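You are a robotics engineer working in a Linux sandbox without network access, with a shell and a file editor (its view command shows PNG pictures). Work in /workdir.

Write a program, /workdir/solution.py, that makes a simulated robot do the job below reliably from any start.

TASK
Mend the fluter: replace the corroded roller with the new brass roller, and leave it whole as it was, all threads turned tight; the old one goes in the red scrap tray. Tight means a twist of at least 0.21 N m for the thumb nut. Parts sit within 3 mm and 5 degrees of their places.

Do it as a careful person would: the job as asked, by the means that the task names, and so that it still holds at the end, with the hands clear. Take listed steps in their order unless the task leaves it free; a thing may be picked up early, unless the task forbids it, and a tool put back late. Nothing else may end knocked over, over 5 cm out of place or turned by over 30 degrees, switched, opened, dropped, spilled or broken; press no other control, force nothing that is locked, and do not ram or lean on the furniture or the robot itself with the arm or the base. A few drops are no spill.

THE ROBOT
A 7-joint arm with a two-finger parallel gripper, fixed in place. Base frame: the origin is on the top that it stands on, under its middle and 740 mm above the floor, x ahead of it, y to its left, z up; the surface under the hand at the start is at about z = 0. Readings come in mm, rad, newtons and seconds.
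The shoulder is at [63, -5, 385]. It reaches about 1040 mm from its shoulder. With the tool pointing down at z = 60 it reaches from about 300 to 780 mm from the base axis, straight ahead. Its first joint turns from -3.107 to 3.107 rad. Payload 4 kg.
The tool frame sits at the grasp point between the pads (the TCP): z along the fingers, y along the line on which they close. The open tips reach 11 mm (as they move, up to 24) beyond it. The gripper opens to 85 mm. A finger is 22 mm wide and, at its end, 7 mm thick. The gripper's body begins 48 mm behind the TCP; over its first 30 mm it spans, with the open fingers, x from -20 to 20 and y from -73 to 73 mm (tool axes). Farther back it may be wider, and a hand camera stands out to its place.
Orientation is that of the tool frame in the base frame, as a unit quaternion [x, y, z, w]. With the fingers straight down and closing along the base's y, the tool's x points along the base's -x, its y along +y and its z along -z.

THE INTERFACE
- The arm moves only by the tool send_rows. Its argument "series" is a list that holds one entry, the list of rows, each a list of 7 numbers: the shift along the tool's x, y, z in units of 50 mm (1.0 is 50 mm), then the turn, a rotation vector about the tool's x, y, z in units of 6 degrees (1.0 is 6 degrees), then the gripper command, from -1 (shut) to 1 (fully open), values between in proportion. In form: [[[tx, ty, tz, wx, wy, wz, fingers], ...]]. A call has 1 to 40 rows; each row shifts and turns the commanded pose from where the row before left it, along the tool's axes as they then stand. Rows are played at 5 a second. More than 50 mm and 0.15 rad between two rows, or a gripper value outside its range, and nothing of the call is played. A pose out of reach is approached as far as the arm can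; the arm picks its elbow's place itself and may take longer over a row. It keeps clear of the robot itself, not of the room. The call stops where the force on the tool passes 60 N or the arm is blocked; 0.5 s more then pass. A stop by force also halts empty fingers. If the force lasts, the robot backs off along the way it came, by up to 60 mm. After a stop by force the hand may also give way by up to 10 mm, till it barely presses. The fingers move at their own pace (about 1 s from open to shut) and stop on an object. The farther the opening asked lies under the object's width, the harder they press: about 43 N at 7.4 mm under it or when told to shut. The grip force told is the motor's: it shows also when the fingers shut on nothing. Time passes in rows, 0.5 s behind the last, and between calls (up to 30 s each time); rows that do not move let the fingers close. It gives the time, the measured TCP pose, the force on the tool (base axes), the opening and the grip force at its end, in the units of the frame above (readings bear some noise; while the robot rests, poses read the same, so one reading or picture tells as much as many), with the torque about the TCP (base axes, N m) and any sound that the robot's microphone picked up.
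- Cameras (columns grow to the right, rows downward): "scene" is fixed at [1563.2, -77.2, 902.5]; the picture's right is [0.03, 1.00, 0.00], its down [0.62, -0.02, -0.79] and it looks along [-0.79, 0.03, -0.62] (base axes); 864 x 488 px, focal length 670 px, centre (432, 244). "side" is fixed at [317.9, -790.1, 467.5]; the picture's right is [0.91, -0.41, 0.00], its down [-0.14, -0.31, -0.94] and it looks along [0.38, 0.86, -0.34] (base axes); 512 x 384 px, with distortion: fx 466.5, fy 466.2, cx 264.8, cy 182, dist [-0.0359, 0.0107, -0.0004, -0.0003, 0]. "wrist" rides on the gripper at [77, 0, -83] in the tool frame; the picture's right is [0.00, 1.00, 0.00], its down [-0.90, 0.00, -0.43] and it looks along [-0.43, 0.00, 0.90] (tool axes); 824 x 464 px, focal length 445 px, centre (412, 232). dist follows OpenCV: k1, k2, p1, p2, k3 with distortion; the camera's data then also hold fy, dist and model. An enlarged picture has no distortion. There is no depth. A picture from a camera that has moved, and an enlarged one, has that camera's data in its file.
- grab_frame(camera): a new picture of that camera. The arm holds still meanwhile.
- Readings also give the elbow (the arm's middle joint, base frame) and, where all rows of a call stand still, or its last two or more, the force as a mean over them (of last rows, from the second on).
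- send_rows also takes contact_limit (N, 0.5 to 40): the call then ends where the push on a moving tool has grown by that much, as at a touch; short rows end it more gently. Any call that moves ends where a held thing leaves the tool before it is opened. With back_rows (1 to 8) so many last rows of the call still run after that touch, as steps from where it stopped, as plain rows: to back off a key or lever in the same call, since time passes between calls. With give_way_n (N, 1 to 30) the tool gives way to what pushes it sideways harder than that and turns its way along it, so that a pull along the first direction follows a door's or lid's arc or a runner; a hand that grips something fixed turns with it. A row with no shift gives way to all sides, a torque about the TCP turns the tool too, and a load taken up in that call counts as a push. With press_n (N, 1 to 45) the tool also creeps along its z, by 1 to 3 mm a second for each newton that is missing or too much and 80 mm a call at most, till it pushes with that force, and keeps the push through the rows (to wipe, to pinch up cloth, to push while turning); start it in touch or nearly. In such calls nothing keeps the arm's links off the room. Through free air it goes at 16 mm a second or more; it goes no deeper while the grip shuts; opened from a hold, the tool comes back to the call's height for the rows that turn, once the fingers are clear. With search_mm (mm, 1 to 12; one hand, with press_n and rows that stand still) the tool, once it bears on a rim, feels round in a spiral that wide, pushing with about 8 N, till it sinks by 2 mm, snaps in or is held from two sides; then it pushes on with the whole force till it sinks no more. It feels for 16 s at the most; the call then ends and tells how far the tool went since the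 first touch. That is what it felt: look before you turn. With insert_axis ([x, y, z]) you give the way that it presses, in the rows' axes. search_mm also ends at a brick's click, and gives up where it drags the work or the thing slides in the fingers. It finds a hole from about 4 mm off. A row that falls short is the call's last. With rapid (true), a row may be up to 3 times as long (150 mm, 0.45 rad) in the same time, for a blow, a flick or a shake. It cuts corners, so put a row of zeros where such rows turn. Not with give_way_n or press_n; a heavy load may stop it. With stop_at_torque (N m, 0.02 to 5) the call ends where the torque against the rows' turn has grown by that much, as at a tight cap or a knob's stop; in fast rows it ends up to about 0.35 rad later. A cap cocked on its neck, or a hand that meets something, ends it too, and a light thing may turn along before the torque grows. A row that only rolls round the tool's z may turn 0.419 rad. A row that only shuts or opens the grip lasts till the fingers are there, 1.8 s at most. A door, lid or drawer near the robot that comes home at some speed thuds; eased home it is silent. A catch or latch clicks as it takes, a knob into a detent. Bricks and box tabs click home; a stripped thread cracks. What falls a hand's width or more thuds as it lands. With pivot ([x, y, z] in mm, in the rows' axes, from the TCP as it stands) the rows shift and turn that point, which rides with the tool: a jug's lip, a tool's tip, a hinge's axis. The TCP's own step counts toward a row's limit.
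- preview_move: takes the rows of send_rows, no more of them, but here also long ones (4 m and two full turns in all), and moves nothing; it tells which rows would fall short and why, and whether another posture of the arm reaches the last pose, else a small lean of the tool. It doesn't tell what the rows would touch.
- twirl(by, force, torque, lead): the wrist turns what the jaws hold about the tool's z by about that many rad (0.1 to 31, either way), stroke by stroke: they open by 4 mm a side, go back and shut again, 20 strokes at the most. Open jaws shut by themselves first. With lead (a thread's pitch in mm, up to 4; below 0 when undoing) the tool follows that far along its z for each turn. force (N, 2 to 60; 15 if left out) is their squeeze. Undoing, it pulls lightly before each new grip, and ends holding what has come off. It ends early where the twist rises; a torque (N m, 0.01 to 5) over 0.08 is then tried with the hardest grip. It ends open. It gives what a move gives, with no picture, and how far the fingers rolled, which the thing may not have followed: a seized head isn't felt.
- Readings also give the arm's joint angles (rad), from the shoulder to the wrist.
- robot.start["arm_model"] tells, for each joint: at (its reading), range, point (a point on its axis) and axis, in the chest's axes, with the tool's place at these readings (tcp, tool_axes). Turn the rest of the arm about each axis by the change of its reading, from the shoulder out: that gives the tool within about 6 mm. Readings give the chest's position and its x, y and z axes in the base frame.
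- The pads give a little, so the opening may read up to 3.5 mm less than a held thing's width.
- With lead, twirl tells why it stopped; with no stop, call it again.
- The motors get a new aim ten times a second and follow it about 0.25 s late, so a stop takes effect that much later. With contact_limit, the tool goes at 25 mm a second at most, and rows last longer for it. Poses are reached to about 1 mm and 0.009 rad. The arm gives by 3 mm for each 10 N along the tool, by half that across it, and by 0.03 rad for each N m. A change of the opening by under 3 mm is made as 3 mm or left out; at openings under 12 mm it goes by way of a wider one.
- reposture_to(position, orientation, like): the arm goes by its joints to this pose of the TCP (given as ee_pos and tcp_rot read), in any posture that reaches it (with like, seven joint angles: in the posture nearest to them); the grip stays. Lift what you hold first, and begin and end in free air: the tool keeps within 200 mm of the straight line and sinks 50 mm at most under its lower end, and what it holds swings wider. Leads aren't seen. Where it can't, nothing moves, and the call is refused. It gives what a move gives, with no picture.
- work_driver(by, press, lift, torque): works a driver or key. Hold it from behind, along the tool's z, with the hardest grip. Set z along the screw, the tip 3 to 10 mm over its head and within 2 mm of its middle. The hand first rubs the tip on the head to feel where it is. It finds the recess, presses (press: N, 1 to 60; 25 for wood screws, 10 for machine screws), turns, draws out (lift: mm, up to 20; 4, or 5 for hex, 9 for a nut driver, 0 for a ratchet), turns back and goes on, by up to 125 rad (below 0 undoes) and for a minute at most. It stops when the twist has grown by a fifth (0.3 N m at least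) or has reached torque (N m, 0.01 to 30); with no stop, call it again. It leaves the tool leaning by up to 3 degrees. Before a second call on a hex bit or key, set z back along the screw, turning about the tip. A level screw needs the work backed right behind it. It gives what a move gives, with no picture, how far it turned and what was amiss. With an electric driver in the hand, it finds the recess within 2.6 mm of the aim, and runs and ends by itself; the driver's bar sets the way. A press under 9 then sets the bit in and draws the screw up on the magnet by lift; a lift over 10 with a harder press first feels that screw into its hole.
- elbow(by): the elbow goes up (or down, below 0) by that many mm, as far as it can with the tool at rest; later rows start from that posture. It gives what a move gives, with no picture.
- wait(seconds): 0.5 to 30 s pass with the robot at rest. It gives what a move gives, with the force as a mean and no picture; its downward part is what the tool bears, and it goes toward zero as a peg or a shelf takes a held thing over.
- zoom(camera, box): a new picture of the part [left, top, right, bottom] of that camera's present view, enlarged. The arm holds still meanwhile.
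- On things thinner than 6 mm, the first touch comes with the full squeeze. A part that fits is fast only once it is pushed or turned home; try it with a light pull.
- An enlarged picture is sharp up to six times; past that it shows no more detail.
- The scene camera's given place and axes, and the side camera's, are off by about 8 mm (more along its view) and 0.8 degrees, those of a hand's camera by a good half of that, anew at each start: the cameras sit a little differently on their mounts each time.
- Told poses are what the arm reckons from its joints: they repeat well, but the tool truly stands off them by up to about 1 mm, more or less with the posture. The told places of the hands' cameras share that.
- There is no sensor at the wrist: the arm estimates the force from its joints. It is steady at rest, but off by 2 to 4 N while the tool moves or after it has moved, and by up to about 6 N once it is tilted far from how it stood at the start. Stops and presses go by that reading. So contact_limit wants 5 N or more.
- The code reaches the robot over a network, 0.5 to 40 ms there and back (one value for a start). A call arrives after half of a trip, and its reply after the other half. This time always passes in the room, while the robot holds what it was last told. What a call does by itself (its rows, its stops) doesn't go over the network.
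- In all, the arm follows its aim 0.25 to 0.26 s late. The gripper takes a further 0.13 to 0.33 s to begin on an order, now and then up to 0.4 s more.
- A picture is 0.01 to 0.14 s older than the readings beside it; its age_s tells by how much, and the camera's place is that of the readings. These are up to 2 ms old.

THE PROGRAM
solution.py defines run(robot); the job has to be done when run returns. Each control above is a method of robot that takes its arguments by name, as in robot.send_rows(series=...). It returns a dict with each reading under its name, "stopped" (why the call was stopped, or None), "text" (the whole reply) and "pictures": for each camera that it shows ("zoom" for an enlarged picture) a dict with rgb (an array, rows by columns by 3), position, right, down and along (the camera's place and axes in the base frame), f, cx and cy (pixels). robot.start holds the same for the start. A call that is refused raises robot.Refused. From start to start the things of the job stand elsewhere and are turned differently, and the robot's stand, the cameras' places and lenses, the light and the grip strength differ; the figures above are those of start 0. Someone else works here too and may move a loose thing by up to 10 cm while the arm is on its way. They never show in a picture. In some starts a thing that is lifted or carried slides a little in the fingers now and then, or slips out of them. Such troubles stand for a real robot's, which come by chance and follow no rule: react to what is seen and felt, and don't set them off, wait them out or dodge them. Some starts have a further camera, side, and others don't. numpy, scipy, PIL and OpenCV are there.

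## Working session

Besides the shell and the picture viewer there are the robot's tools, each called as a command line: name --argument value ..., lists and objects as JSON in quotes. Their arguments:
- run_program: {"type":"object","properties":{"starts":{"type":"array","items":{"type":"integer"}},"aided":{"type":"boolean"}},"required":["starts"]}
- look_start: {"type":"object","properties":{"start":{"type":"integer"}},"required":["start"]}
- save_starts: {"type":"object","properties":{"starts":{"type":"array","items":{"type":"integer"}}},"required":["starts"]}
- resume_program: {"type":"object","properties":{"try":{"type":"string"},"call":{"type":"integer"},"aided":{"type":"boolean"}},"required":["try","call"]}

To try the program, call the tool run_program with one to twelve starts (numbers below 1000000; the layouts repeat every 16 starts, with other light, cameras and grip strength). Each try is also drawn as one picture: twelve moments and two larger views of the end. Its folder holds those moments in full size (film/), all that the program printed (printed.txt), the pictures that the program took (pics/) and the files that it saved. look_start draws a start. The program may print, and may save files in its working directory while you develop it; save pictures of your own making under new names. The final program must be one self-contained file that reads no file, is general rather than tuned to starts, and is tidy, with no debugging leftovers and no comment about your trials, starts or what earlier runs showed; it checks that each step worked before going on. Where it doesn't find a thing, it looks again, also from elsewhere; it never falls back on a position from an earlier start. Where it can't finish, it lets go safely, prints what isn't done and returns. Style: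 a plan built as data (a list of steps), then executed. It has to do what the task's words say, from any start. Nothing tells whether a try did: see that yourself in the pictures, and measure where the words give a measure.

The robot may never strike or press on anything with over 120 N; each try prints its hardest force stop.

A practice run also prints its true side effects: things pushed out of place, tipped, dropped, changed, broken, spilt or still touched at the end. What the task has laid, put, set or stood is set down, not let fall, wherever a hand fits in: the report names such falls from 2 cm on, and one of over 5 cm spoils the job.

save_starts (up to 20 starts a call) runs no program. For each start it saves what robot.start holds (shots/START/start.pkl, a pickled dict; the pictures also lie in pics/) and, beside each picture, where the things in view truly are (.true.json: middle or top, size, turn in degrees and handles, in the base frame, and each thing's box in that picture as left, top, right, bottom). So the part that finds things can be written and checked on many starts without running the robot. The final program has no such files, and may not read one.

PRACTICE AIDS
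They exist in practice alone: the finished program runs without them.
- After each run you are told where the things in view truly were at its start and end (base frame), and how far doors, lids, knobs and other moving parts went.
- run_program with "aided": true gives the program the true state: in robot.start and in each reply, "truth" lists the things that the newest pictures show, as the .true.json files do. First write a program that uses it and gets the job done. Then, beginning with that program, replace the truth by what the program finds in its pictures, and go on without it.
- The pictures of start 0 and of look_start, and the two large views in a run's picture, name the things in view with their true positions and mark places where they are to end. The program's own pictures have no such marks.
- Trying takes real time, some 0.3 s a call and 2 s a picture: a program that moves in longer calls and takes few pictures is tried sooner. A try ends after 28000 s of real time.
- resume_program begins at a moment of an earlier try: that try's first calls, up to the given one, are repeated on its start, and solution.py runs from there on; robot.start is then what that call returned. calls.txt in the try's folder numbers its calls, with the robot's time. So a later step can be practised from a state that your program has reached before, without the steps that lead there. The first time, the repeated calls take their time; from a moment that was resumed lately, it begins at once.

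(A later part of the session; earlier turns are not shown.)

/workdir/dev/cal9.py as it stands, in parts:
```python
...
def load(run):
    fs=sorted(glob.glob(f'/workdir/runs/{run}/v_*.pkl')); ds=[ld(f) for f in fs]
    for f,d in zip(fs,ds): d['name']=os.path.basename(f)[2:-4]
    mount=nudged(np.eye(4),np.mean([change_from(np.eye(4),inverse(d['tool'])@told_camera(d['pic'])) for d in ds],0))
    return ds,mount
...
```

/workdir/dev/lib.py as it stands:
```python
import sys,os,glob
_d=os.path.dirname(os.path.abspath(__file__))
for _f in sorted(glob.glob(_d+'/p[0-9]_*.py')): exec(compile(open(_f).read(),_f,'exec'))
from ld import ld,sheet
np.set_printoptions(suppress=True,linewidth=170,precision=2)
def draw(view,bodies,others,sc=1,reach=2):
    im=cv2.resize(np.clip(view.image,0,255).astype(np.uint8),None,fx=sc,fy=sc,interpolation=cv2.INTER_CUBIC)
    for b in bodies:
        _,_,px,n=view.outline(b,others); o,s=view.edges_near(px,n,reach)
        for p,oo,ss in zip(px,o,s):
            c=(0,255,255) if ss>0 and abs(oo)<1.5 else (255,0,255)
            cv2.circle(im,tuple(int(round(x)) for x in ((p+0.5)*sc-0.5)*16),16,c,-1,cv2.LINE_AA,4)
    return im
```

```bash
cd /workdir/dev && cat cal9.py ld.py crop.py; cat ../runs/009_start0/printed.txt | cut -c1-220 | head -150; ls ../runs/009_start0
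```

```text
from lib import *
import sys
def load(run):
    fs=sorted(glob.glob(f'/workdir/runs/{run}/v_*.pkl')); ds=[ld(f) for f in fs]
    for f,d in zip(fs,ds): d['name']=os.path.basename(f)[2:-4]
    mount=nudged(np.eye(4),np.mean([change_from(np.eye(4),inverse(d['tool'])@told_camera(d['pic'])) for d in ds],0))
    return ds,mount
def truthB(ds):
    t=[t for d in ds for t in d['truth'] if t['name']=='fluter frame'][0]
    return flat(t['centre'][0],t['centre'][1],0,np.radians(t['yaw']))
def assembled(B):
    def mk(name,solids,p): b=Body(name,solids); b.pose=B@p; return b
    return [mk('board',board_solids(),pose()),mk('frame',frame_solids(),pose()),mk('yoke',yoke_solids(),pose(0,0,99)),
      mk('n1',nut_solids(),pose(55,-17,113)),mk('n2',nut_solids(),pose(-55,17,113)),mk('top',roller_solids(True),pose(0,0,72)),mk('old',roller_solids(),pose(0,0,46)),mk('new',roller_solids(),pose(225,-5,33))]
def setp(b,p): b.pose=p; return b
import pickle, cv2, glob, numpy as np, sys
def ld(f):
    d=pickle.load(open(f,'rb')); p=d['pic']
    if p['rgb'].ndim<3: p['rgb']=cv2.imdecode(p['rgb'],1)
    return d
def sheet(ims,out='/tmp/m.png',cols=2,sc=1.0,names=None):
    ims=[cv2.resize(i,None,fx=sc,fy=sc,interpolation=cv2.INTER_AREA if sc<=1 else cv2.INTER_CUBIC) for i in ims]
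    h=max(i.shape[0] for i in ims);w=max(i.shape[1] for i in ims); rows=(len(ims)+cols-1)//cols
    M=np.zeros((rows*h,cols*w,3),np.uint8)
    for k,i in enumerate(ims):
        y,x=k//cols*h,k%cols*w; M[y:y+i.shape[0],x:x+i.shape[1]]=i[...,::-1]
        if names: cv2.putText(M,names[k],(x+3,y+12),0,0.45,(255,255,0),1)
    cv2.imwrite(out,M)
if __name__=='__main__':
    fs=sys.argv[3:]; sheet([ld(f)['pic']['rgb'] for f in fs],cols=int(sys.argv[1]),sc=float(sys.argv[2]),names=[f[-34:-4] for f in fs])
import sys,cv2,numpy as np
from ld import sheet
# crop.py cols scale l t r b files
a=sys.argv; l,t,r,b=map(int,a[3:7])
sheet([cv2.imread(f)[t:b,l:r,::-1] for f in a[7:]],cols=int(a[1]),sc=float(a[2]),names=[f[-16:-4] for f in a[7:]])
17.4 at nut [ 55.2 -17.  122.5] aim [ 55.1 -17.  123.1] [1.1, 0.4, 1.1] [-0.02, 0.19, -0.07] 43.9 0.0 j7 1.145 
22.9 grip [ 54.5 -16.5 123.2] aim [ 55.1 -17.  123.1] [0.0, 2.1, 0.7] [-0.25, 0.19, -0.09] 29.2 42.3 j7 -1.78 
27.4 turned 5 True [ 55.  -16.4 124.1] aim [ 55.1 -17.  124.1] [-5.4, 2.3, 0.0] [0.05, -0.01, -0.08] 28.8 42.7 j7 1.913 
35.7 grip [ 55.3 -16.7 123.9] aim [ 55.1 -17.  124.1] [-0.9, 0.8, 0.5] [0.1, 0.0, -0.11] 29.5 42.8 j7 -1.845 
40.2 turned 10 True [ 55.  -16.7 124.7] aim [ 55.1 -17.  125.1] [-0.8, -0.3, -4.1] [0.3, 0.01, -0.13] 29.5 42.9 j7 1.874 
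47.6 grip [ 55.1 -16.5 125.7] aim [ 55.1 -17.  125.1] [-1.2, 2.5, 1.7] [0.16, 0.15, -0.05] 29.5 43.3 j7 -1.805 
52.1 turned 15 True [ 55.1 -16.6 126.3] aim [ 55.1 -17.  126.1] [-1.3, 1.5, -0.1] [0.0, 0.15, -0.08] 29.2 42.0 j7 1.859 
59.5 grip [ 54.5 -16.3 127. ] aim [ 55.1 -17.  126.1] [-0.8, 1.1, -0.3] [0.13, 0.31, -0.02] 29.5 42.9 j7 -1.803 
64.0 turned 20 True [ 55.1 -16.3 127.7] aim [ 55.1 -17.  127.1] [-2.8, 1.4, -0.1] [0.22, 0.24, -0.19] 29.5 42.6 j7 1.866 
71.8 grip [ 55.4 -16.8 127.7] aim [ 55.1 -17.  127.1] [1.8, -0.7, 0.7] [0.0, 0.21, -0.1] 29.5 42.7 j7 -1.805 
76.3 turned 25 True [ 54.9 -16.8 128.5] aim [ 55.1 -17.  128.1] [-0.5, 0.8, -2.4] [0.16, 0.17, -0.1] 29.5 43.1 j7 1.861 
83.7 grip [ 55.2 -16.8 129.7] aim [ 55.1 -17.  128.1] [0.5, 0.7, 1.4] [0.14, 0.22, -0.16] 29.5 42.9 j7 -1.812 
88.2 turned 30 True [ 55.2 -16.8 130.4] aim [ 55.1 -17.  129.1] [-0.6, 1.8, 0.7] [0.15, 0.24, -0.11] 29.5 42.9 j7 1.859 
95.3 grip [ 55.5 -16.6 130.4] aim [ 55.1 -17.  129.1] [-1.8, 2.0, 1.2] [0.16, 0.04, -0.13] 29.5 42.8 j7 -1.806 
100.0 turned 35 True [ 55.1 -16.9 131.1] aim [ 55.1 -17.  130.1] [0.1, 0.7, -3.3] [0.22, 0.2, -0.16] 29.5 42.3 j7 1.859 
107.5 grip [ 55.3 -17.  132.1] aim [ 55.1 -17.  130.1] [-0.6, 1.6, 0.5] [0.01, 0.01, -0.17] 29.2 42.6 j7 -1.808 
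112.0 turned 40 True [ 55.1 -17.3 133. ] aim [ 55.1 -17.  131. ] [0.3, 1.8, -0.8] [0.1, 0.06, -0.14] 29.2 42.9 j7 1.801 
113.1 pull [ 54.4 -17.4 136. ] aim [ 55.1 -17.  134. ] [0.8, 0.4, -0.7] [0.04, 0.06, -0.18] 29.2 42.7 j7 1.801 
117.5 [([-55.2, 17.0, 106.0], 45.0, 0), ([55.2, -17.0, 154.0], 88.0, 0)]
125.9 parked [ 44.8 107.5  35.1] aim [ 45.  108.   35.1] [0.6, 0.1, 1.9] [0.1, 0.1, -0.07] 29.2 42.5 j7 -0.051 stopped in row 22: the force on the tool changed by as much as was asked; the commanded pose now lies on the 
129.3 [([-55.2, 17.0, 106.0], 45.0, 0), ([45.3, 106.1, 16.0], 87.0, 0)]
134.7 at nut [-54.7  17.4 122.6] aim [-54.9  17.1 123.2] [0.2, 0.0, 0.8] [0.21, 0.0, -0.16] 43.9 0.1 j7 0.368 
139.4 grip [-55.1  17.3 123.4] aim [-54.9  17.1 123.2] [-1.6, 0.8, 2.6] [0.36, 0.13, -0.13] 29.5 42.3 j7 -2.044 
143.8 turned 5 True [-54.9  17.4 124.2] aim [-54.9  17.1 124.2] [-2.3, 2.6, -0.3] [-0.05, 0.43, -0.22] 29.5 43.1 j7 1.571 
151.9 grip [-54.8  17.  124.3] aim [-54.9  17.1 124.2] [0.3, 1.4, 1.1] [0.11, 0.16, -0.25] 29.2 42.6 j7 -1.696 
156.1 turned 10 True [-54.9  17.3 125.2] aim [-54.9  17.1 125.2] [-1.3, 1.6, -1.1] [0.11, 0.12, -0.22] 29.2 42.6 j7 1.688 
163.2 grip [-54.5  17.  125.6] aim [-54.9  17.1 125.2] [0.5, -0.2, 0.0] [0.21, 0.0, -0.07] 30.0 42.7 j7 -1.656 
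167.4 turned 15 True [-54.9  16.9 126.5] aim [-54.9  17.1 126.2] [-0.9, 2.2, 0.9] [-0.18, 0.06, -0.1] 30.0 43.2 j7 1.677 
174.6 grip [-54.7  17.  126.8] aim [-54.9  17.1 126.2] [0.5, 2.2, 0.5] [0.14, 0.17, -0.13] 28.8 42.7 j7 -1.689 
178.8 turned 20 True [-55.1  16.9 127.9] aim [-54.9  17.1 127.2] [0.7, 1.7, -3.5] [0.04, 0.11, -0.17] 28.8 42.9 j7 1.67 
185.9 grip [-54.7  16.8 128.5] aim [-54.9  17.1 127.2] [-0.3, 1.4, 0.9] [0.11, -0.07, -0.04] 30.0 43.0 j7 -1.705 
190.2 turned 25 True [-55.1  16.9 129.1] aim [-54.9  17.1 128.2] [-0.2, 1.0, -1.8] [0.19, 0.23, -0.03] 30.0 42.9 j7 1.662 
197.2 grip [-54.7  16.9 129.7] aim [-54.9  17.1 128.2] [-0.3, 1.6, 0.4] [-0.06, -0.04, 0.01] 29.2 42.8 j7 -1.698 
201.5 turned 30 True [-55.   16.7 130.5] aim [-54.9  17.1 129.2] [-0.2, 2.1, -0.5] [-0.07, 0.17, -0.02] 29.2 43.8 j7 1.662 
208.6 grip [-54.4  16.7 131. ] aim [-54.9  17.1 129.2] [-0.5, -0.5, 1.2] [0.35, 0.0, -0.14] 30.0 43.2 j7 -1.707 
212.9 turned 35 True [-54.9  16.5 132.1] aim [-54.9  17.1 130.1] [-0.4, 1.2, -1.3] [0.14, 0.02, -0.12] 30.0 42.3 j7 1.66 
220.0 grip [-54.7  17.  131.8] aim [-54.9  17.1 130.1] [0.8, -0.3, 0.7] [0.17, -0.04, -0.12] 29.5 42.3 j7 -1.714 
224.2 turned 40 True [-55.   16.5 133.3] aim [-54.9  17.1 131.1] [0.4, 1.1, 0.2] [-0.07, 0.11, -0.1] 29.2 43.0 j7 1.672 
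225.3 pull [-55.3  16.4 135.9] aim [-54.9  17.1 134.1] [1.4, 0.3, -0.1] [-0.02, 0.21, -0.2] 29.2 43.1 j7 1.67 
229.6 [([-55.2, 15.6, 154.0], 95.0, 0), ([45.3, 106.1, 16.0], 87.0, 0)]
237.0 parked [-45.6 107.7  34.5] aim [-45.  108.   34.5] [0.8, -0.5, 0.9] [0.13, 0.19, -0.13] 29.2 43.0 j7 0.051 stopped in row 21: the force on the tool changed by as much as was asked; the commanded pose now lies on th
239.8 [([-45.3, 107.5, 16.0], 95.0, 0), ([45.3, 106.1, 16.0], 87.0, 0)]
247.7 gripped green yoke [ -0.    0.  106.9] aim [ 0.00e+00 -1.00e-01  1.07e+02] [1.2, -0.8, 1.7] [0.21, 0.11, -0.07] 54.0 42.2 j7 0.435 
250.9 lifted [-2.000e-01 -1.000e-01  1.654e+02] aim [ 0.00e+00 -1.00e-01  1.65e+02] [0.9, 0.0, -2.4] [0.1, 0.23, -0.22] 54.0 41.7 j7 0.478 
250.9 ([-0.7, -0.7, 147.0], 45.0, 0)
254.2 hover [-225.3   -4.8   60.2] aim [-225.   -5.   60.] [0.4, 0.0, -1.6] [0.18, 0.0, -0.14] 54.0 41.7 j7 0.667 
254.2 ([-225.6, -4.9, 42.0], 45.0, 0)
258.0 placed green yoke [-224.9   -5.1   42. ] aim [-225.   -5.   42.] [1.4, -0.7, -0.9] [0.29, 0.2, -0.07] 54.0 41.3 j7 0.639 stopped in row 16: the force on the tool changed by as much as was asked; the commanded pose 
261.2 ([-224.9, -5.7, 23.0], 45.0, 0)
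271.0 gripped top roller [-0.1  0.1 83.8] aim [-0.   0.1 84.5] [1.3, -0.2, 0.8] [0.21, 0.11, 0.02] 25.2 43.1 j7 0.403 
274.9 lifted [ -0.3  -0.6 165.6] aim [-1.000e-01  0.000e+00  1.651e+02] [0.8, -0.1, -3.3] [-0.03, 0.21, -0.26] 25.2 43.0 j7 0.482 
274.9 ([9.9, -1.4, 153.0], 45.0, 12)
277.9 hover [-224.9   94.6   72.1] aim [-225.   95.   72.] [1.3, -0.3, -1.7] [0.03, 0.18, -0.03] 25.2 43.2 j7 0.405 
277.9 ([-215.7, 94.0, 60.0], 45.0, 12)
280.2 placed top roller [-224.6   94.8   63.6] aim [-225.    95.    63.6] [0.4, 0.3, -2.3] [0.14, -0.17, -0.08] 25.2 42.7 j7 0.38 stopped in row 9: the force on the tool changed by as much as was asked; the commanded pos
283.3 ([-217.8, 94.8, 46.0], 45.0, 11)
293.1 gripped corroded roller [ 0.2  0.6 58.3] aim [ 0.1  0.2 58.7] [-0.6, -0.4, 1.8] [0.3, -0.16, -0.09] 25.2 42.7 j7 0.403 
297.4 lifted [-1.000e-01 -1.000e-01  1.653e+02] aim [1.00e-01 2.00e-01 1.65e+02] [0.3, -0.5, -1.6] [0.08, 0.04, -0.14] 25.2 42.6 j7 0.489 
297.4 ([-0.7, -0.7, 153.0], 45.0, 13)
302.5 hover [ 225.6 -105.6   70.3] aim [ 224.9 -104.8   70. ] [0.4, 0.1, -0.3] [0.17, -0.1, 0.01] 25.2 43.2 j7 0.78 
302.5 ([224.9, -106.1, 59.0], 45.0, 13)
308.0 placed corroded roller [ 225.8 -105.5   37.5] aim [ 224.9 -104.7   33. ] [1.6, 0.2, 5.1] [-0.06, 0.31, -0.18] 25.2 42.7 j7 0.796 
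311.5 ([224.9, -106.1, 26.0], 45.0, 11)
320.2 gripped new brass roller [225.2  -5.   44.6] aim [224.8  -5.7  45.8] [-0.7, 1.6, -0.1] [0.14, -0.03, -0.08] 25.2 42.4 j7 0.445 
324.6 lifted [225.4  -6.4 164.3] aim [224.9  -5.8 164.9] [1.5, -1.0, -2.4] [0.4, 0.32, -0.15] 25.2 42.6 j7 0.48 
324.6 ([224.9, -7.1, 153.0], 45.0, 11)
327.2 hover [3.000e-01 1.000e-01 1.236e+02] aim [  0.   0. 124.] [1.6, -0.3, -0.7] [0.04, 0.23, -0.07] 25.2 42.7 j7 0.506 
327.2 ([0.0, 0.0, 112.0], 45.0, 11)
337.9 placed new brass roller [ 0.6 -0.2 58.1] aim [ 0.   0.  58.1] [1.8, -0.2, -2.0] [0.09, 0.32, -0.1] 25.2 43.1 j7 0.445 stopped in row 8: the force on the tool changed by as much as was asked; the commanded pose now 
340.9 ([0.7, -0.7, 46.0], 45.0, 11)
349.6 gripped top roller [-227.8   95.2   58.7] aim [-227.3   94.6   58.9] [-0.7, 1.4, 1.0] [0.2, 0.11, 0.11] 25.6 42.9 j7 0.49 
353.8 lifted [-226.8   94.7  165.9] aim [-227.2   94.6  165.1] [0.9, 0.6, -2.8] [0.05, 0.28, -0.3] 25.6 43.0 j7 0.768 
353.8 ([-217.1, 94.0, 153.0], 45.0, 11)
357.2 hover [0.000e+00 1.000e-01 1.305e+02] aim [  0.    0.  130.1] [0.8, 0.3, -1.5] [-0.02, 0.13, -0.14] 25.6 42.9 j7 0.49 
357.2 ([9.9, 0.0, 117.0], 45.0, 11)
363.4 placed top roller [-0.4 -0.1 93.7] aim [ 0.   0.  93.7] [1.4, 0.4, -1.2] [-0.03, 0.26, -0.11] 25.6 43.0 j7 0.466 stopped in row 29: the force on the tool changed by as much as was asked; the commanded pose now lies
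367.2 ([10.6, -0.7, 72.0], 45.0, 54)
376.6 gripped green yoke [-224.7   -5.4   41.9] aim [-224.8   -5.6   41.9] [0.1, 0.7, 0.1] [0.06, -0.07, -0.05] 54.0 41.6 j7 0.73 
381.2 lifted [-224.3   -5.5  166.3] aim [-224.8   -5.6  165.1] [1.4, 0.3, -2.2] [0.02, 0.14, -0.19] 54.0 41.4 j7 0.89 
381.2 ([-224.9, -5.7, 148.0], 45.0, 0)
385.2 hover [-1.000e-01 -4.000e-01  1.357e+02] aim [ -0.   -0.  135.1] [1.2, -0.5, -1.0] [0.15, 0.23, -0.15] 54.0 41.3 j7 0.508 
385.2 ([-0.7, -0.7, 117.0], 45.0, 0)
390.2 placed green yoke [  0.5  -0.2 107.2] aim [ -0.   -0.  107.2] [1.1, 0.1, -0.8] [0.14, 0.08, -0.08] 54.0 41.7 j7 0.487 stopped in row 22: the force on the tool changed by as much as was asked; the commanded pose now
393.4 ([0.7, -0.7, 88.0], 45.0, 0)
400.3 gripped nut [ 45.4 106.1  33.5] aim [ 45.3 106.   33.8] [0.5, -0.5, 1.4] [0.21, 0.04, -0.03] 28.8 42.5 j7 0.147 
403.4 [([-45.3, 107.5, 16.0], 95.0, 0), ([54.4, -17.7, 145.0], 90.0, 4)]
408.4 above [ 55.4 -16.6 140. ] aim [ 55.1 -16.9 140. ] [1.3, 0.1, 0.8] [0.1, 0.03, -0.06] 29.2 42.7 j7 1.735 
410.6 on stud [ 55.2 -16.9 132.9] aim [ 55.1 -16.9 132.9] [1.6, 1.1, 1.2] [-0.04, 0.15, 0.09] 28.8 43.2 j7 1.731 stopped in row 8: the force on the tool changed by as much as was asked; the commanded pose now lies on the
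411.3 pressed [ 55.2 -16.9 132.9] aim [ 55.1 -16.9 131.9] [1.1, 1.0, 3.4] [-0.05, 0.16, 0.08] 28.8 42.4 j7 1.731 
415.8 turned 5 True [ 55. -17. 132.] aim [ 55.1 -16.9 130.9] [-4.0, 1.4, 1.2] [0.06, 0.11, 0.07] 28.8 42.8 j7 -1.824 
422.2 [([-45.3, 107.5, 16.0], 95.0, 0), ([55.2, -17.0, 113.0], -107.0, 0)]
429.2 turned 10 True [ 55.1 -16.9 129.5] aim [ 55.1 -16.9 129.9] [0.5, -1.6, 0.3] [0.21, 0.14, -0.09] 30.0 20.7 j7 -1.848 
435.1 [([-45.3, 107.5, 16.0], 95.0, 0), ([55.2, -17.0, 112.0], -34.0, 0)]
442.2 turned 15 True [ 55.4 -17.2 128.4] aim [ 55.1 -16.9 128.9] [-0.5, -0.5, 0.7] [0.09, 0.08, -0.1] 29.2 19.9 j7 -1.843 
455.9 turned 20 True [ 55.6 -17.3 127.1] aim [ 55.1 -16.9 127.9] [-0.4, -1.0, 0.6] [0.2, 0.15, -0.03] 29.5 21.0 j7 -1.847 
468.4 turned 25 True [ 55.2 -17.3 125.3] aim [ 55.1 -16.9 126.9] [0.2, -2.1, 0.2] [0.16, 0.18, -0.1] 29.2 20.1 j7 -1.838 
481.4 turned 30 True [ 54.8 -17.  124.2] aim [ 55.1 -16.9 125.9] [1.1, -1.4, -0.6] [0.15, 0.11, -0.18] 29.5 20.4 j7 -1.843 
494.6 turned 35 True [ 55.2 -17.  123. ] aim [ 55.1 -16.9 124.9] [0.5, -1.3, 0.5] [0.17, 0.15, -0.01] 28.8 19.9 j7 -1.838 
500.4 [([-45.3, 107.5, 16.0], 95.0, 0), ([55.2, -17.0, 107.0], -18.0, 0)]
500.4 clock: 518.3 | ee_pos: [609.8, -78.9, 122.6] | tcp_rot: [0.993, 0.119, -0.001, 0.0] | ft_force: [1.3, -0.4, 0.4] | mean force: [1.3, -0.34, 0.44] | ft_torque: [0.19, 0.02, 0.02] | width: 44.4 | gripper_force: 0.0 |
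521.1 [([-45.3, 107.5, 16.0], 95.0, 0), ([55.2, -17.0, 106.0], 171.0, 0)]
529.8 gripped nut [-46.1 107.6  35. ] aim [-45.6 107.5  34.4] [1.0, 0.0, 0.8] [0.08, 0.1, -0.11] 0.0 34.4 j7 0.293 
533.4 [([-122.3, 61.5, 16.0], 85.0, 0), ([55.2, -17.0, 106.0], 171.0, 0)]
538.2 above [-54.7  17.5 140.2] aim [-54.9  17.2 140.1] [1.4, -0.2, 1.3] [0.09, 0.21, -0.04] 0.0 34.7 j7 1.585 
541.0 on stud [-54.8  17.2 134.6] aim [-54.9  17.2 134.6] [1.0, 0.0, 0.6] [0.01, 0.24, -0.02] 0.0 34.1 j7 1.58 stopped in row 11: the force on the tool changed by as much as was asked; the commanded pose now lies on the 
541.7 pressed [-54.9  17.1 134.5] aim [-54.9  17.2 133.6] [0.5, -0.2, 2.6] [0.01, 0.24, -0.03] 0.0 32.9 j7 1.58 
545.9 turned 5 True [-55.4  16.7 134.6] aim [-54.9  17.2 132.6] [-1.4, -0.1, 5.0] [0.15, 0.28, -0.05] 0.0 34.4 j7 -1.717 
552.3 [([-122.3, 61.5, 16.0], 85.0, 0), ([55.2, -17.0, 106.0], 171.0, 0)]
558.8 turned 10 True [-55.   17.1 130.8] aim [-54.9  17.2 131.6] [1.0, -0.6, 0.1] [0.1, 0.11, -0.06] 25.9 0.0 j7 -1.67 
564.7 [([-122.3, 61.5, 16.0], 85.0, 0), ([55.2, -17.0, 106.0], 171.0, 0)]
570.4 turned 15 True [-54.9  16.6 129.5] aim [-54.9  17.2 130.6] [1.3, 0.4, 0.2] [0.0, 0.1, -0.08] 25.9 0.1 j7 -1.677 
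582.4 turned 20 True [-54.8  16.9 128.3] aim [-54.9  17.2 129.6] [1.6, 0.1, 0.4] [0.05, 0.19, -0.11] 25.9 0.0 j7 -1.672 
595.1 turned 25 True [-55.1  16.8 127.2] aim [-54.9  17.2 128.6] [1.5, -0.5, 0.3] [0.07, 0.23, -0.21] 25.9 0.1 j7 -1.698 
606.7 turned 30 True [-54.8  17.2 125.8] aim [-54.9  17.2 127.6] [0.9, -0.9, 0.7] [0.12, 0.09, -0.01] 25.9 0.1 j7 -1.681 
617.7 turned 35 False [-54.7  18.1 124.6] aim [-54.7  18.1 124.6] [0.8, -0.1, -0.1] [0.09, 0.11, 0.0] 25.9 0.1 j7 0.344 stopped in row 6: the torque grew by the amount asked; the commanded pose is now the measured one
621.0 [([-122.3, 61.5, 16.0], 85.0, 0), ([55.2, -17.0, 106.0], 171.0, 0)]
621.0 clock: 688.1 | ee_pos: [507.7, -132.7, 125.7] | tcp_rot: [0.994, -0.108, -0.001, -0.005] | ft_force: [0.9, 0.5, 0.0] | mean force: [0.95, 0.49, -0.03] | ft_torque: [-0.03, 0.18, -0.23] | width: 13.9 | gripper_force
688.1 clock: 740.9 | ee_pos: [508.1, -133.1, 125.8] | tcp_rot: [0.795, -0.607, -0.004, -0.004] | ft_force: [1.4, -0.7, 0.0] | mean force: [1.43, -0.79, -0.03] | ft_torque: [0.1, 0.3, -0.07] | width: 13.9 | gripper_force:
746.1 [([-122.3, 61.5, 16.0], 85.0, 0), ([55.2, -17.0, 106.0], 171.0, 0)]
calls.txt
film
film.png
pics
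printed.txt
solution.py
v_01_survey.pkl
v_02_survey.pkl
v_03_survey.pkl
v_04_survey.pkl
v_05_survey.pkl
v_06_nut_on.pkl
v_07_nut_held.pkl
v_08_nut_park.pkl
v_09_nut_parked.pkl
v_10_nut_on.pkl
v_11_nut_held.pkl
v_12_nut_park.pkl
v_13_nut_parked.pkl
v_14_pre_green.pkl
v_15_grip_green.pkl
v_16_held_green.pkl
v_17_over_green.pkl
v_18_after_green.pkl
v_19_pre_top.pkl
v_20_grip_top.pkl
v_21_held_top.pkl
v_22_over_top.pkl
v_23_after_top.pkl
v_24_pre_corroded.pkl
v_25_grip_corroded.pkl
v_26_held_corroded.pkl
v_27_tray.pkl
v_28_over_corroded.pkl
v_29_after_corroded.pkl
v_30_pre_new.pkl
v_31_grip_new.pkl
v_32_held_new.pkl
v_33_over_new.pkl
v_34_after_new.pkl
v_35_pre_top.pkl
v_36_grip_top.pkl
v_37_held_top.pkl
v_38_over_top.pkl
v_39_after_top.pkl
v_40_pre_green.pkl
v_41_grip_green.pkl
v_42_held_green.pkl
v_43_over_green.pkl
v_44_after_green.pkl
v_45_pre_nut.pkl
v_46_over_nut.pkl
v_47_screwing.pkl
v_48_screwing.pkl
v_49_screwing.pkl
v_50_nut_done.pkl
v_51_pre_nut.pkl
v_52_over_nut.pkl
v_53_screwing.pkl
v_54_screwing.pkl
v_55_screwing.pkl
v_56_nut_done.pkl
v_57_end.pkl
```

View /workdir/start0/pics/000_scene.png

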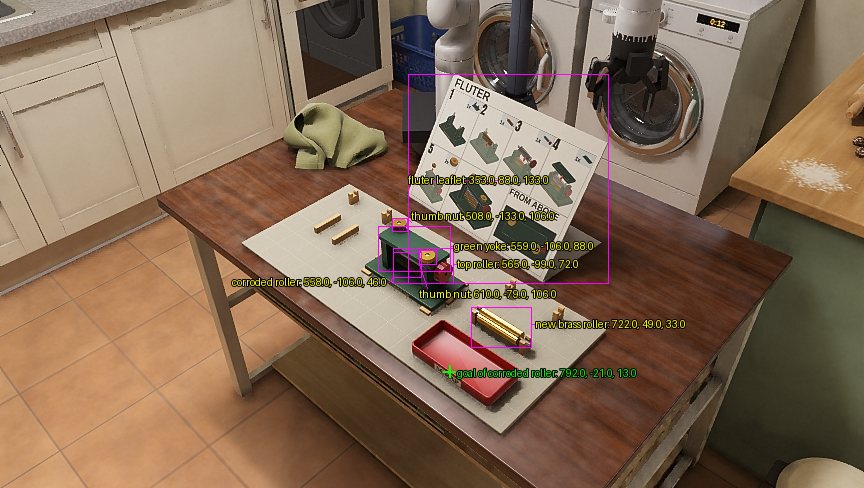

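```bash
cd /workdir/dev && python3 ld.py 3 0.6 ../runs/009_start0/v_{02,03,05,06,07,08,14,17,19,22,24,28,30,33,38,43,45,46}_*.pkl; grep -n "" ../runs/009_start0/calls.txt | head -30 | cut -c1-200
```

```text
1:1 1.2 s send_rows
2:2 5.2 s send_rows
3:3 5.2 s grab_frame
4:4 8.1 s send_rows
5:5 8.1 s grab_frame
6:6 9.2 s send_rows
7:7 9.2 s grab_frame
8:8 12.2 s send_rows
9:9 12.2 s grab_frame
10:10 13.7 s send_rows
11:11 13.7 s grab_frame
12:12 14.7 s send_rows
13:13 14.7 s grab_frame
14:14 17.4 s send_rows
15:15 21.0 s send_rows
16:16 22.9 s send_rows
17:17 27.4 s send_rows
18:18 29.6 s send_rows
19:19 34.2 s send_rows
20:20 35.7 s send_rows
21:21 40.2 s send_rows
22:22 41.5 s send_rows
23:23 46.1 s send_rows
24:24 47.6 s send_rows
25:25 52.1 s send_rows
26:26 53.5 s send_rows
27:27 57.9 s send_rows
28:28 59.5 s send_rows
29:29 64.0 s send_rows
30:30 65.7 s send_rows
```

View /tmp/m.png

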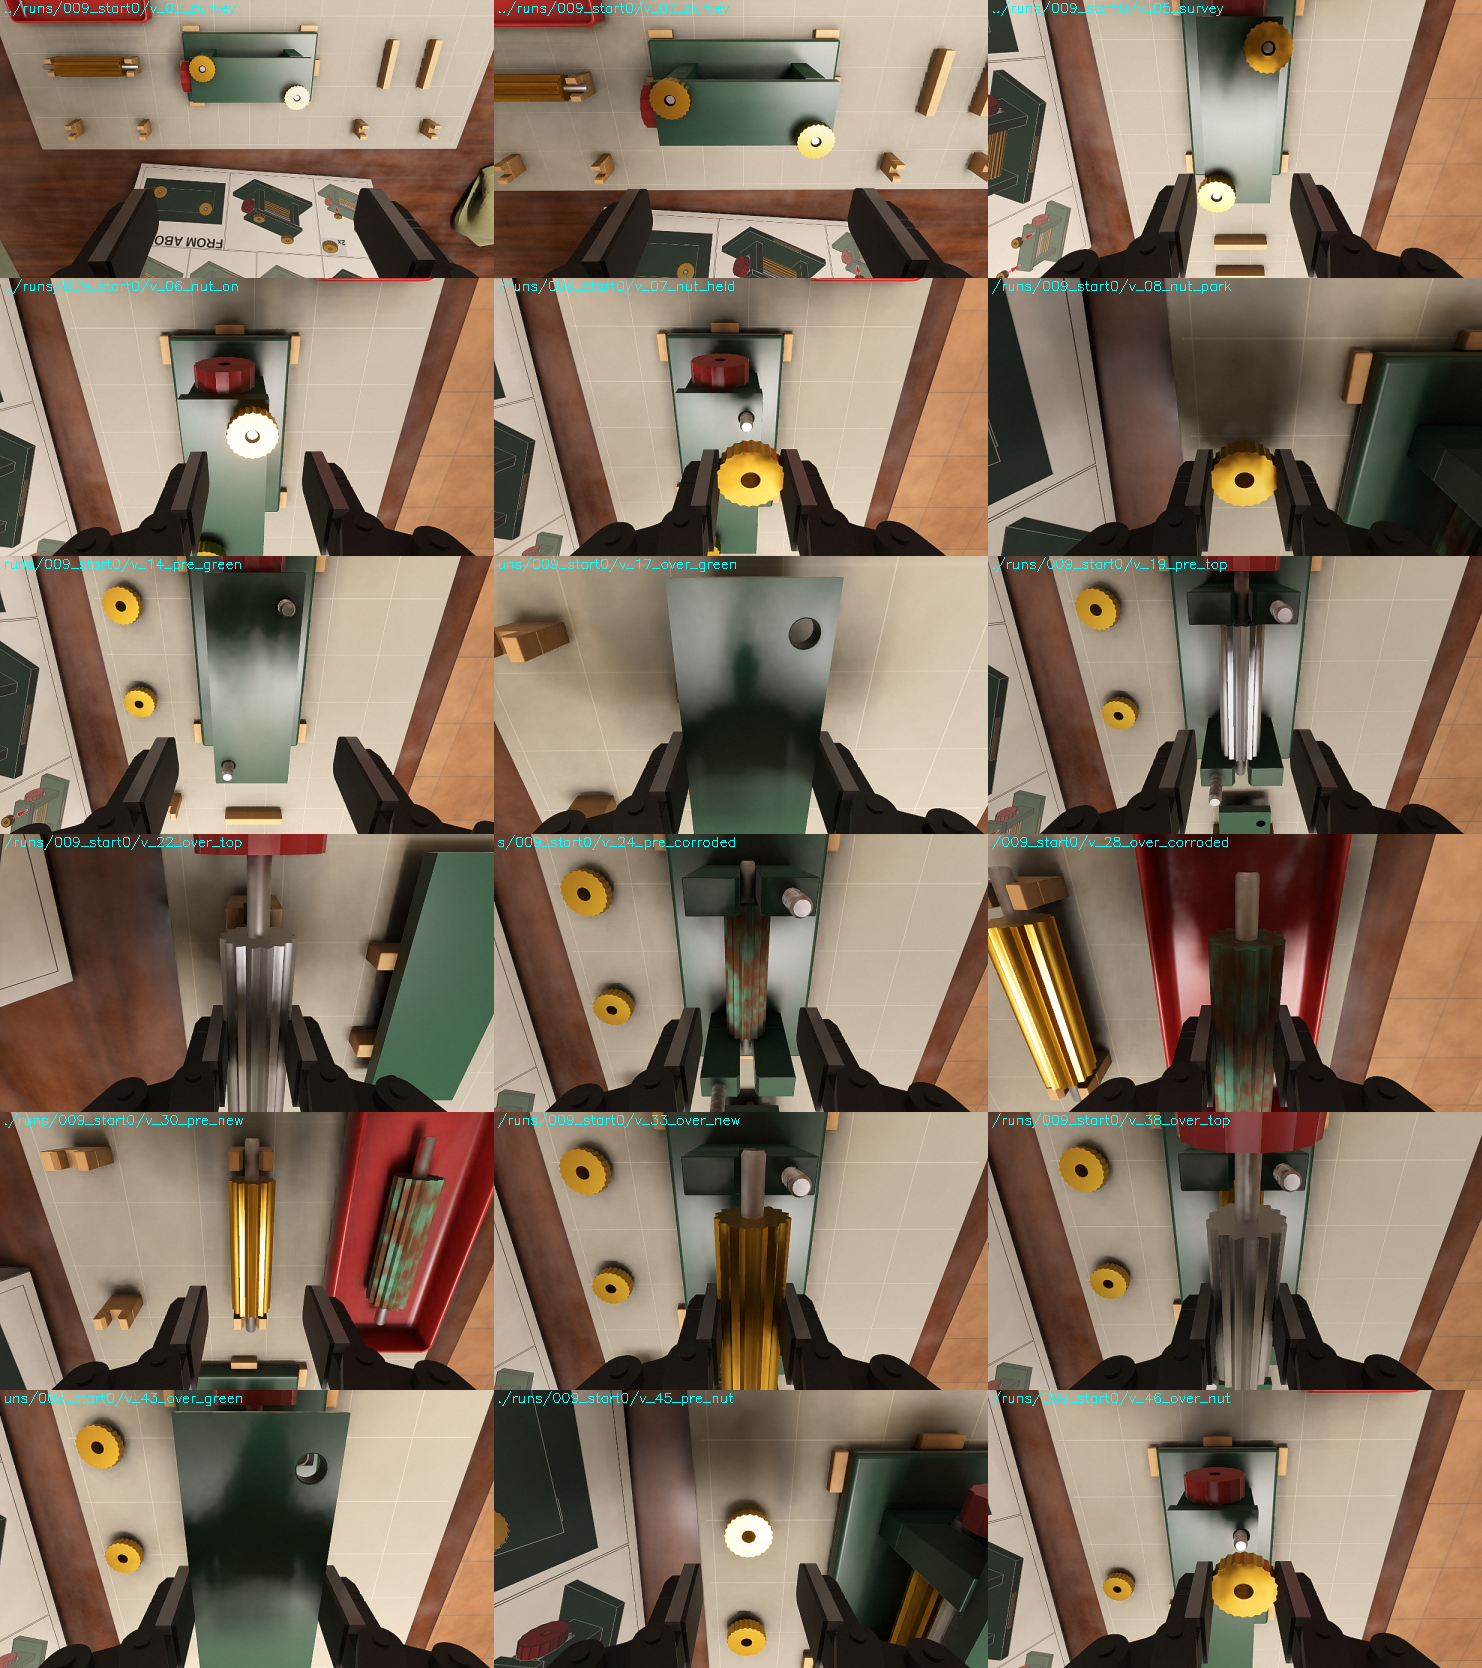

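```bash
cd /workdir/dev && python3 -c "
import pickle,numpy as np
for k in (0,1,3,10,20):
    s=pickle.load(open(f'../shots/{k}/start.pkl','rb'))
    print(k,{a:b for a,b in s.items() if a not in('pictures','text','arm_model','truth')},list(s['pictures']))
    if k in(0,10): print(s['arm_model'])
"; grep -h "left the tool" -r ../runs/*/printed.txt | head -3; grep -h "twist\|too hard" ../runs/009*/printed.txt | cut -c300-900 | head
```

```text
0 {'stopped': None, 'clock': 0.0, 'ee_pos': [418.3, 300.2, 311.3], 'tcp_rot': [0.0, 1.0, 0.0, 0.0], 'ft_force': [0.0, 0.0, 0.1], 'ft_torque': [0.0, 0.01, 0.0], 'width': 85.2, 'gripper_force': 0.0, 'joint angles': [0.555, 0.473, -0.209, 1.569, 0.106, 1.11, 2.353], 'elbow': [225.0, 96.1, 759.9], 'chest position': [0.1, 0.0, 384.8], 'chest axes': [[1.0, 0.0002, 0.0], [-0.0002, 1.0, 0.0], [0.0, 0.0, 1.0]]} ['scene', 'wrist', 'side']
{'at': [0.55449, 0.47316, -0.20996, 1.56992, 0.10612, 1.11073, 2.35288], 'range': [[-3.05433, 3.05433], [-2.19911, 2.19911], [-3.05433, 3.05433], [0.03491, 2.53073], [-3.05433, 3.05433], [-2.04204, 2.04204], [-3.05433, 3.05433]], 'point': [[60.0, 0.0, -128.3], [62.8, -4.6, 0.0], [147.7, 40.5, 187.3], [224.9, 95.6, 375.2], [352.1, 232.8, 283.1], [418.8, 300.3, 235.9], [418.6, 300.3, 68.5]], 'axis': [[0.0, 0.0, 1.0], [-0.5265, 0.8502, 0.0], [-0.3874, -0.2399, -0.8901], [-0.6726, 0.7339, 0.0949], [-0.6309, -0.6357, 0.4448], [-0.7098, 0.7044, 0.0], [0.0007, 0.0006, 1.0]], 'slides': [False, False, False, False, False, False, False], 'tcp': [418.5, 300.2, -73.6], 'tool_axes': [[-1.0, -0.0005, 0.0007], [-0.0005, 1.0, -0.0006], [-0.0007, -0.0006, -1.0]]}
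1 {'stopped': None, 'clock': 0.0, 'ee_pos': [172.8, 515.0, 279.6], 'tcp_rot': [0.0, 1.0, 0.0, 0.0], 'ft_force': [0.0, -0.1, 0.0], 'ft_torque': [0.0, 0.0, 0.0], 'width': 85.3, 'gripper_force': 0.1, 'joint angles': [1.374, 0.621, 0.037, 1.405, -0.023, 1.117, 1.806], 'elbow': [113.1, 239.1, 727.1], 'chest position': [-0.1, 0.0, 385.0], 'chest axes': [[1.0, -0.0002, 0.0], [0.0002, 1.0, 0.0], [0.0, 0.0, 1.0]]} ['scene', 'wrist', 'side']
3 {'stopped': None, 'clock': 0.0, 'ee_pos': [537.9, -78.4, 289.0], 'tcp_rot': [0.0, 1.0, 0.0, 0.001], 'ft_force': [0.0, 0.1, 0.0], 'ft_torque': [-0.01, 0.01, 0.0], 'width': 85.0, 'gripper_force': 0.1, 'joint angles': [0.305, 0.597, 0.757, 1.576, -0.438, 1.145, -2.592], 'elbow': [290.8, 65.0, 730.1], 'chest position': [-0.1, -0.1, 384.8], 'chest axes': [[1.0, 0.0004, 0.0], [-0.0004, 1.0, 0.0], [0.0, 0.0, 1.0]]} ['scene', 'wrist', 'side']
10 {'stopped': None, 'clock': 0.0, 'ee_pos': [526.3, -147.4, 286.7], 'tcp_rot': [0.0, 1.0, 0.0, 0.0], 'ft_force': [0.0, 0.0, 0.0], 'ft_torque': [0.0, 0.0, 0.01], 'width': 85.2, 'gripper_force': 0.0, 'joint angles': [0.159, 0.613, 0.764, 1.56, -0.45, 1.154, -2.442], 'elbow': [303.9, 32.0, 725.8], 'chest position': [0.0, -0.0, 384.6], 'chest axes': [[1.0, 0.0004, 0.0], [-0.0004, 1.0, 0.0], [0.0, 0.0, 1.0]]} ['scene', 'wrist', 'side']
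{'at': [0.159, 0.61313, 0.7648, 1.55963, -0.45064, 1.15296, -2.44102], 'range': [[-3.05433, 3.05433], [-2.19911, 2.19911], [-3.05433, 3.05433], [0.03491, 2.53073], [-3.05433, 3.05433], [-2.04204, 2.04204], [-3.05433, 3.05433]], 'point': [[60.0, 0.0, -128.3], [60.9, -5.3, 0.0], [181.4, 7.6, 172.1], [303.8, 31.9, 341.6], [452.2, -85.8, 254.4], [526.3, -148.1, 211.4], [526.4, -148.0, 44.0]], 'axis': [[0.0, 0.0, 1.0], [-0.1584, 0.9874, 0.0], [-0.5682, -0.0911, -0.8178], [0.4449, 0.8021, -0.3985], [-0.6986, 0.5892, 0.406], [0.6446, 0.7646, -0.0005], [0.0005, 0.0001, 1.0]], 'slides': [False, False, False, False, False, False, False], 'tcp': [526.3, -148.0, -98.1], 'tool_axes': [[-1.0, -0.0002, 0.0005], [-0.0002, 1.0, -0.0001], [-0.0005, -0.0001, -1.0]]}
20 {'stopped': None, 'clock': 0.0, 'ee_pos': [180.9, 423.3, 323.7], 'tcp_rot': [0.002, 1.0, 0.001, -0.001], 'ft_force': [0.1, 0.0, 0.0], 'ft_torque': [0.01, 0.02, 0.0], 'width': 85.1, 'gripper_force': 0.0, 'joint angles': [1.216, 0.393, -0.103, 1.646, 0.042, 1.105, 1.808], 'elbow': [121.1, 148.0, 774.1], 'chest position': [-0.1, 0.1, 384.9], 'chest axes': [[1.0, -0.0002, 0.0], [0.0002, 1.0, 0.0], [0.0, 0.0, 1.0]]} ['scene', 'wrist', 'side']
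<run_path>.Trouble: the arm did not get where it was sent (stopped in row 7: the held thing left the tool; the commanded pose is now the measured one)
ed: 3.002 | strokes: 3 | stopped: the twist at the wrist rose to the torque asked for
gers rolled: 6.807 | strokes: 6 | stopped: it turns too hard, or the strokes slip, at about 0.23 N m
```

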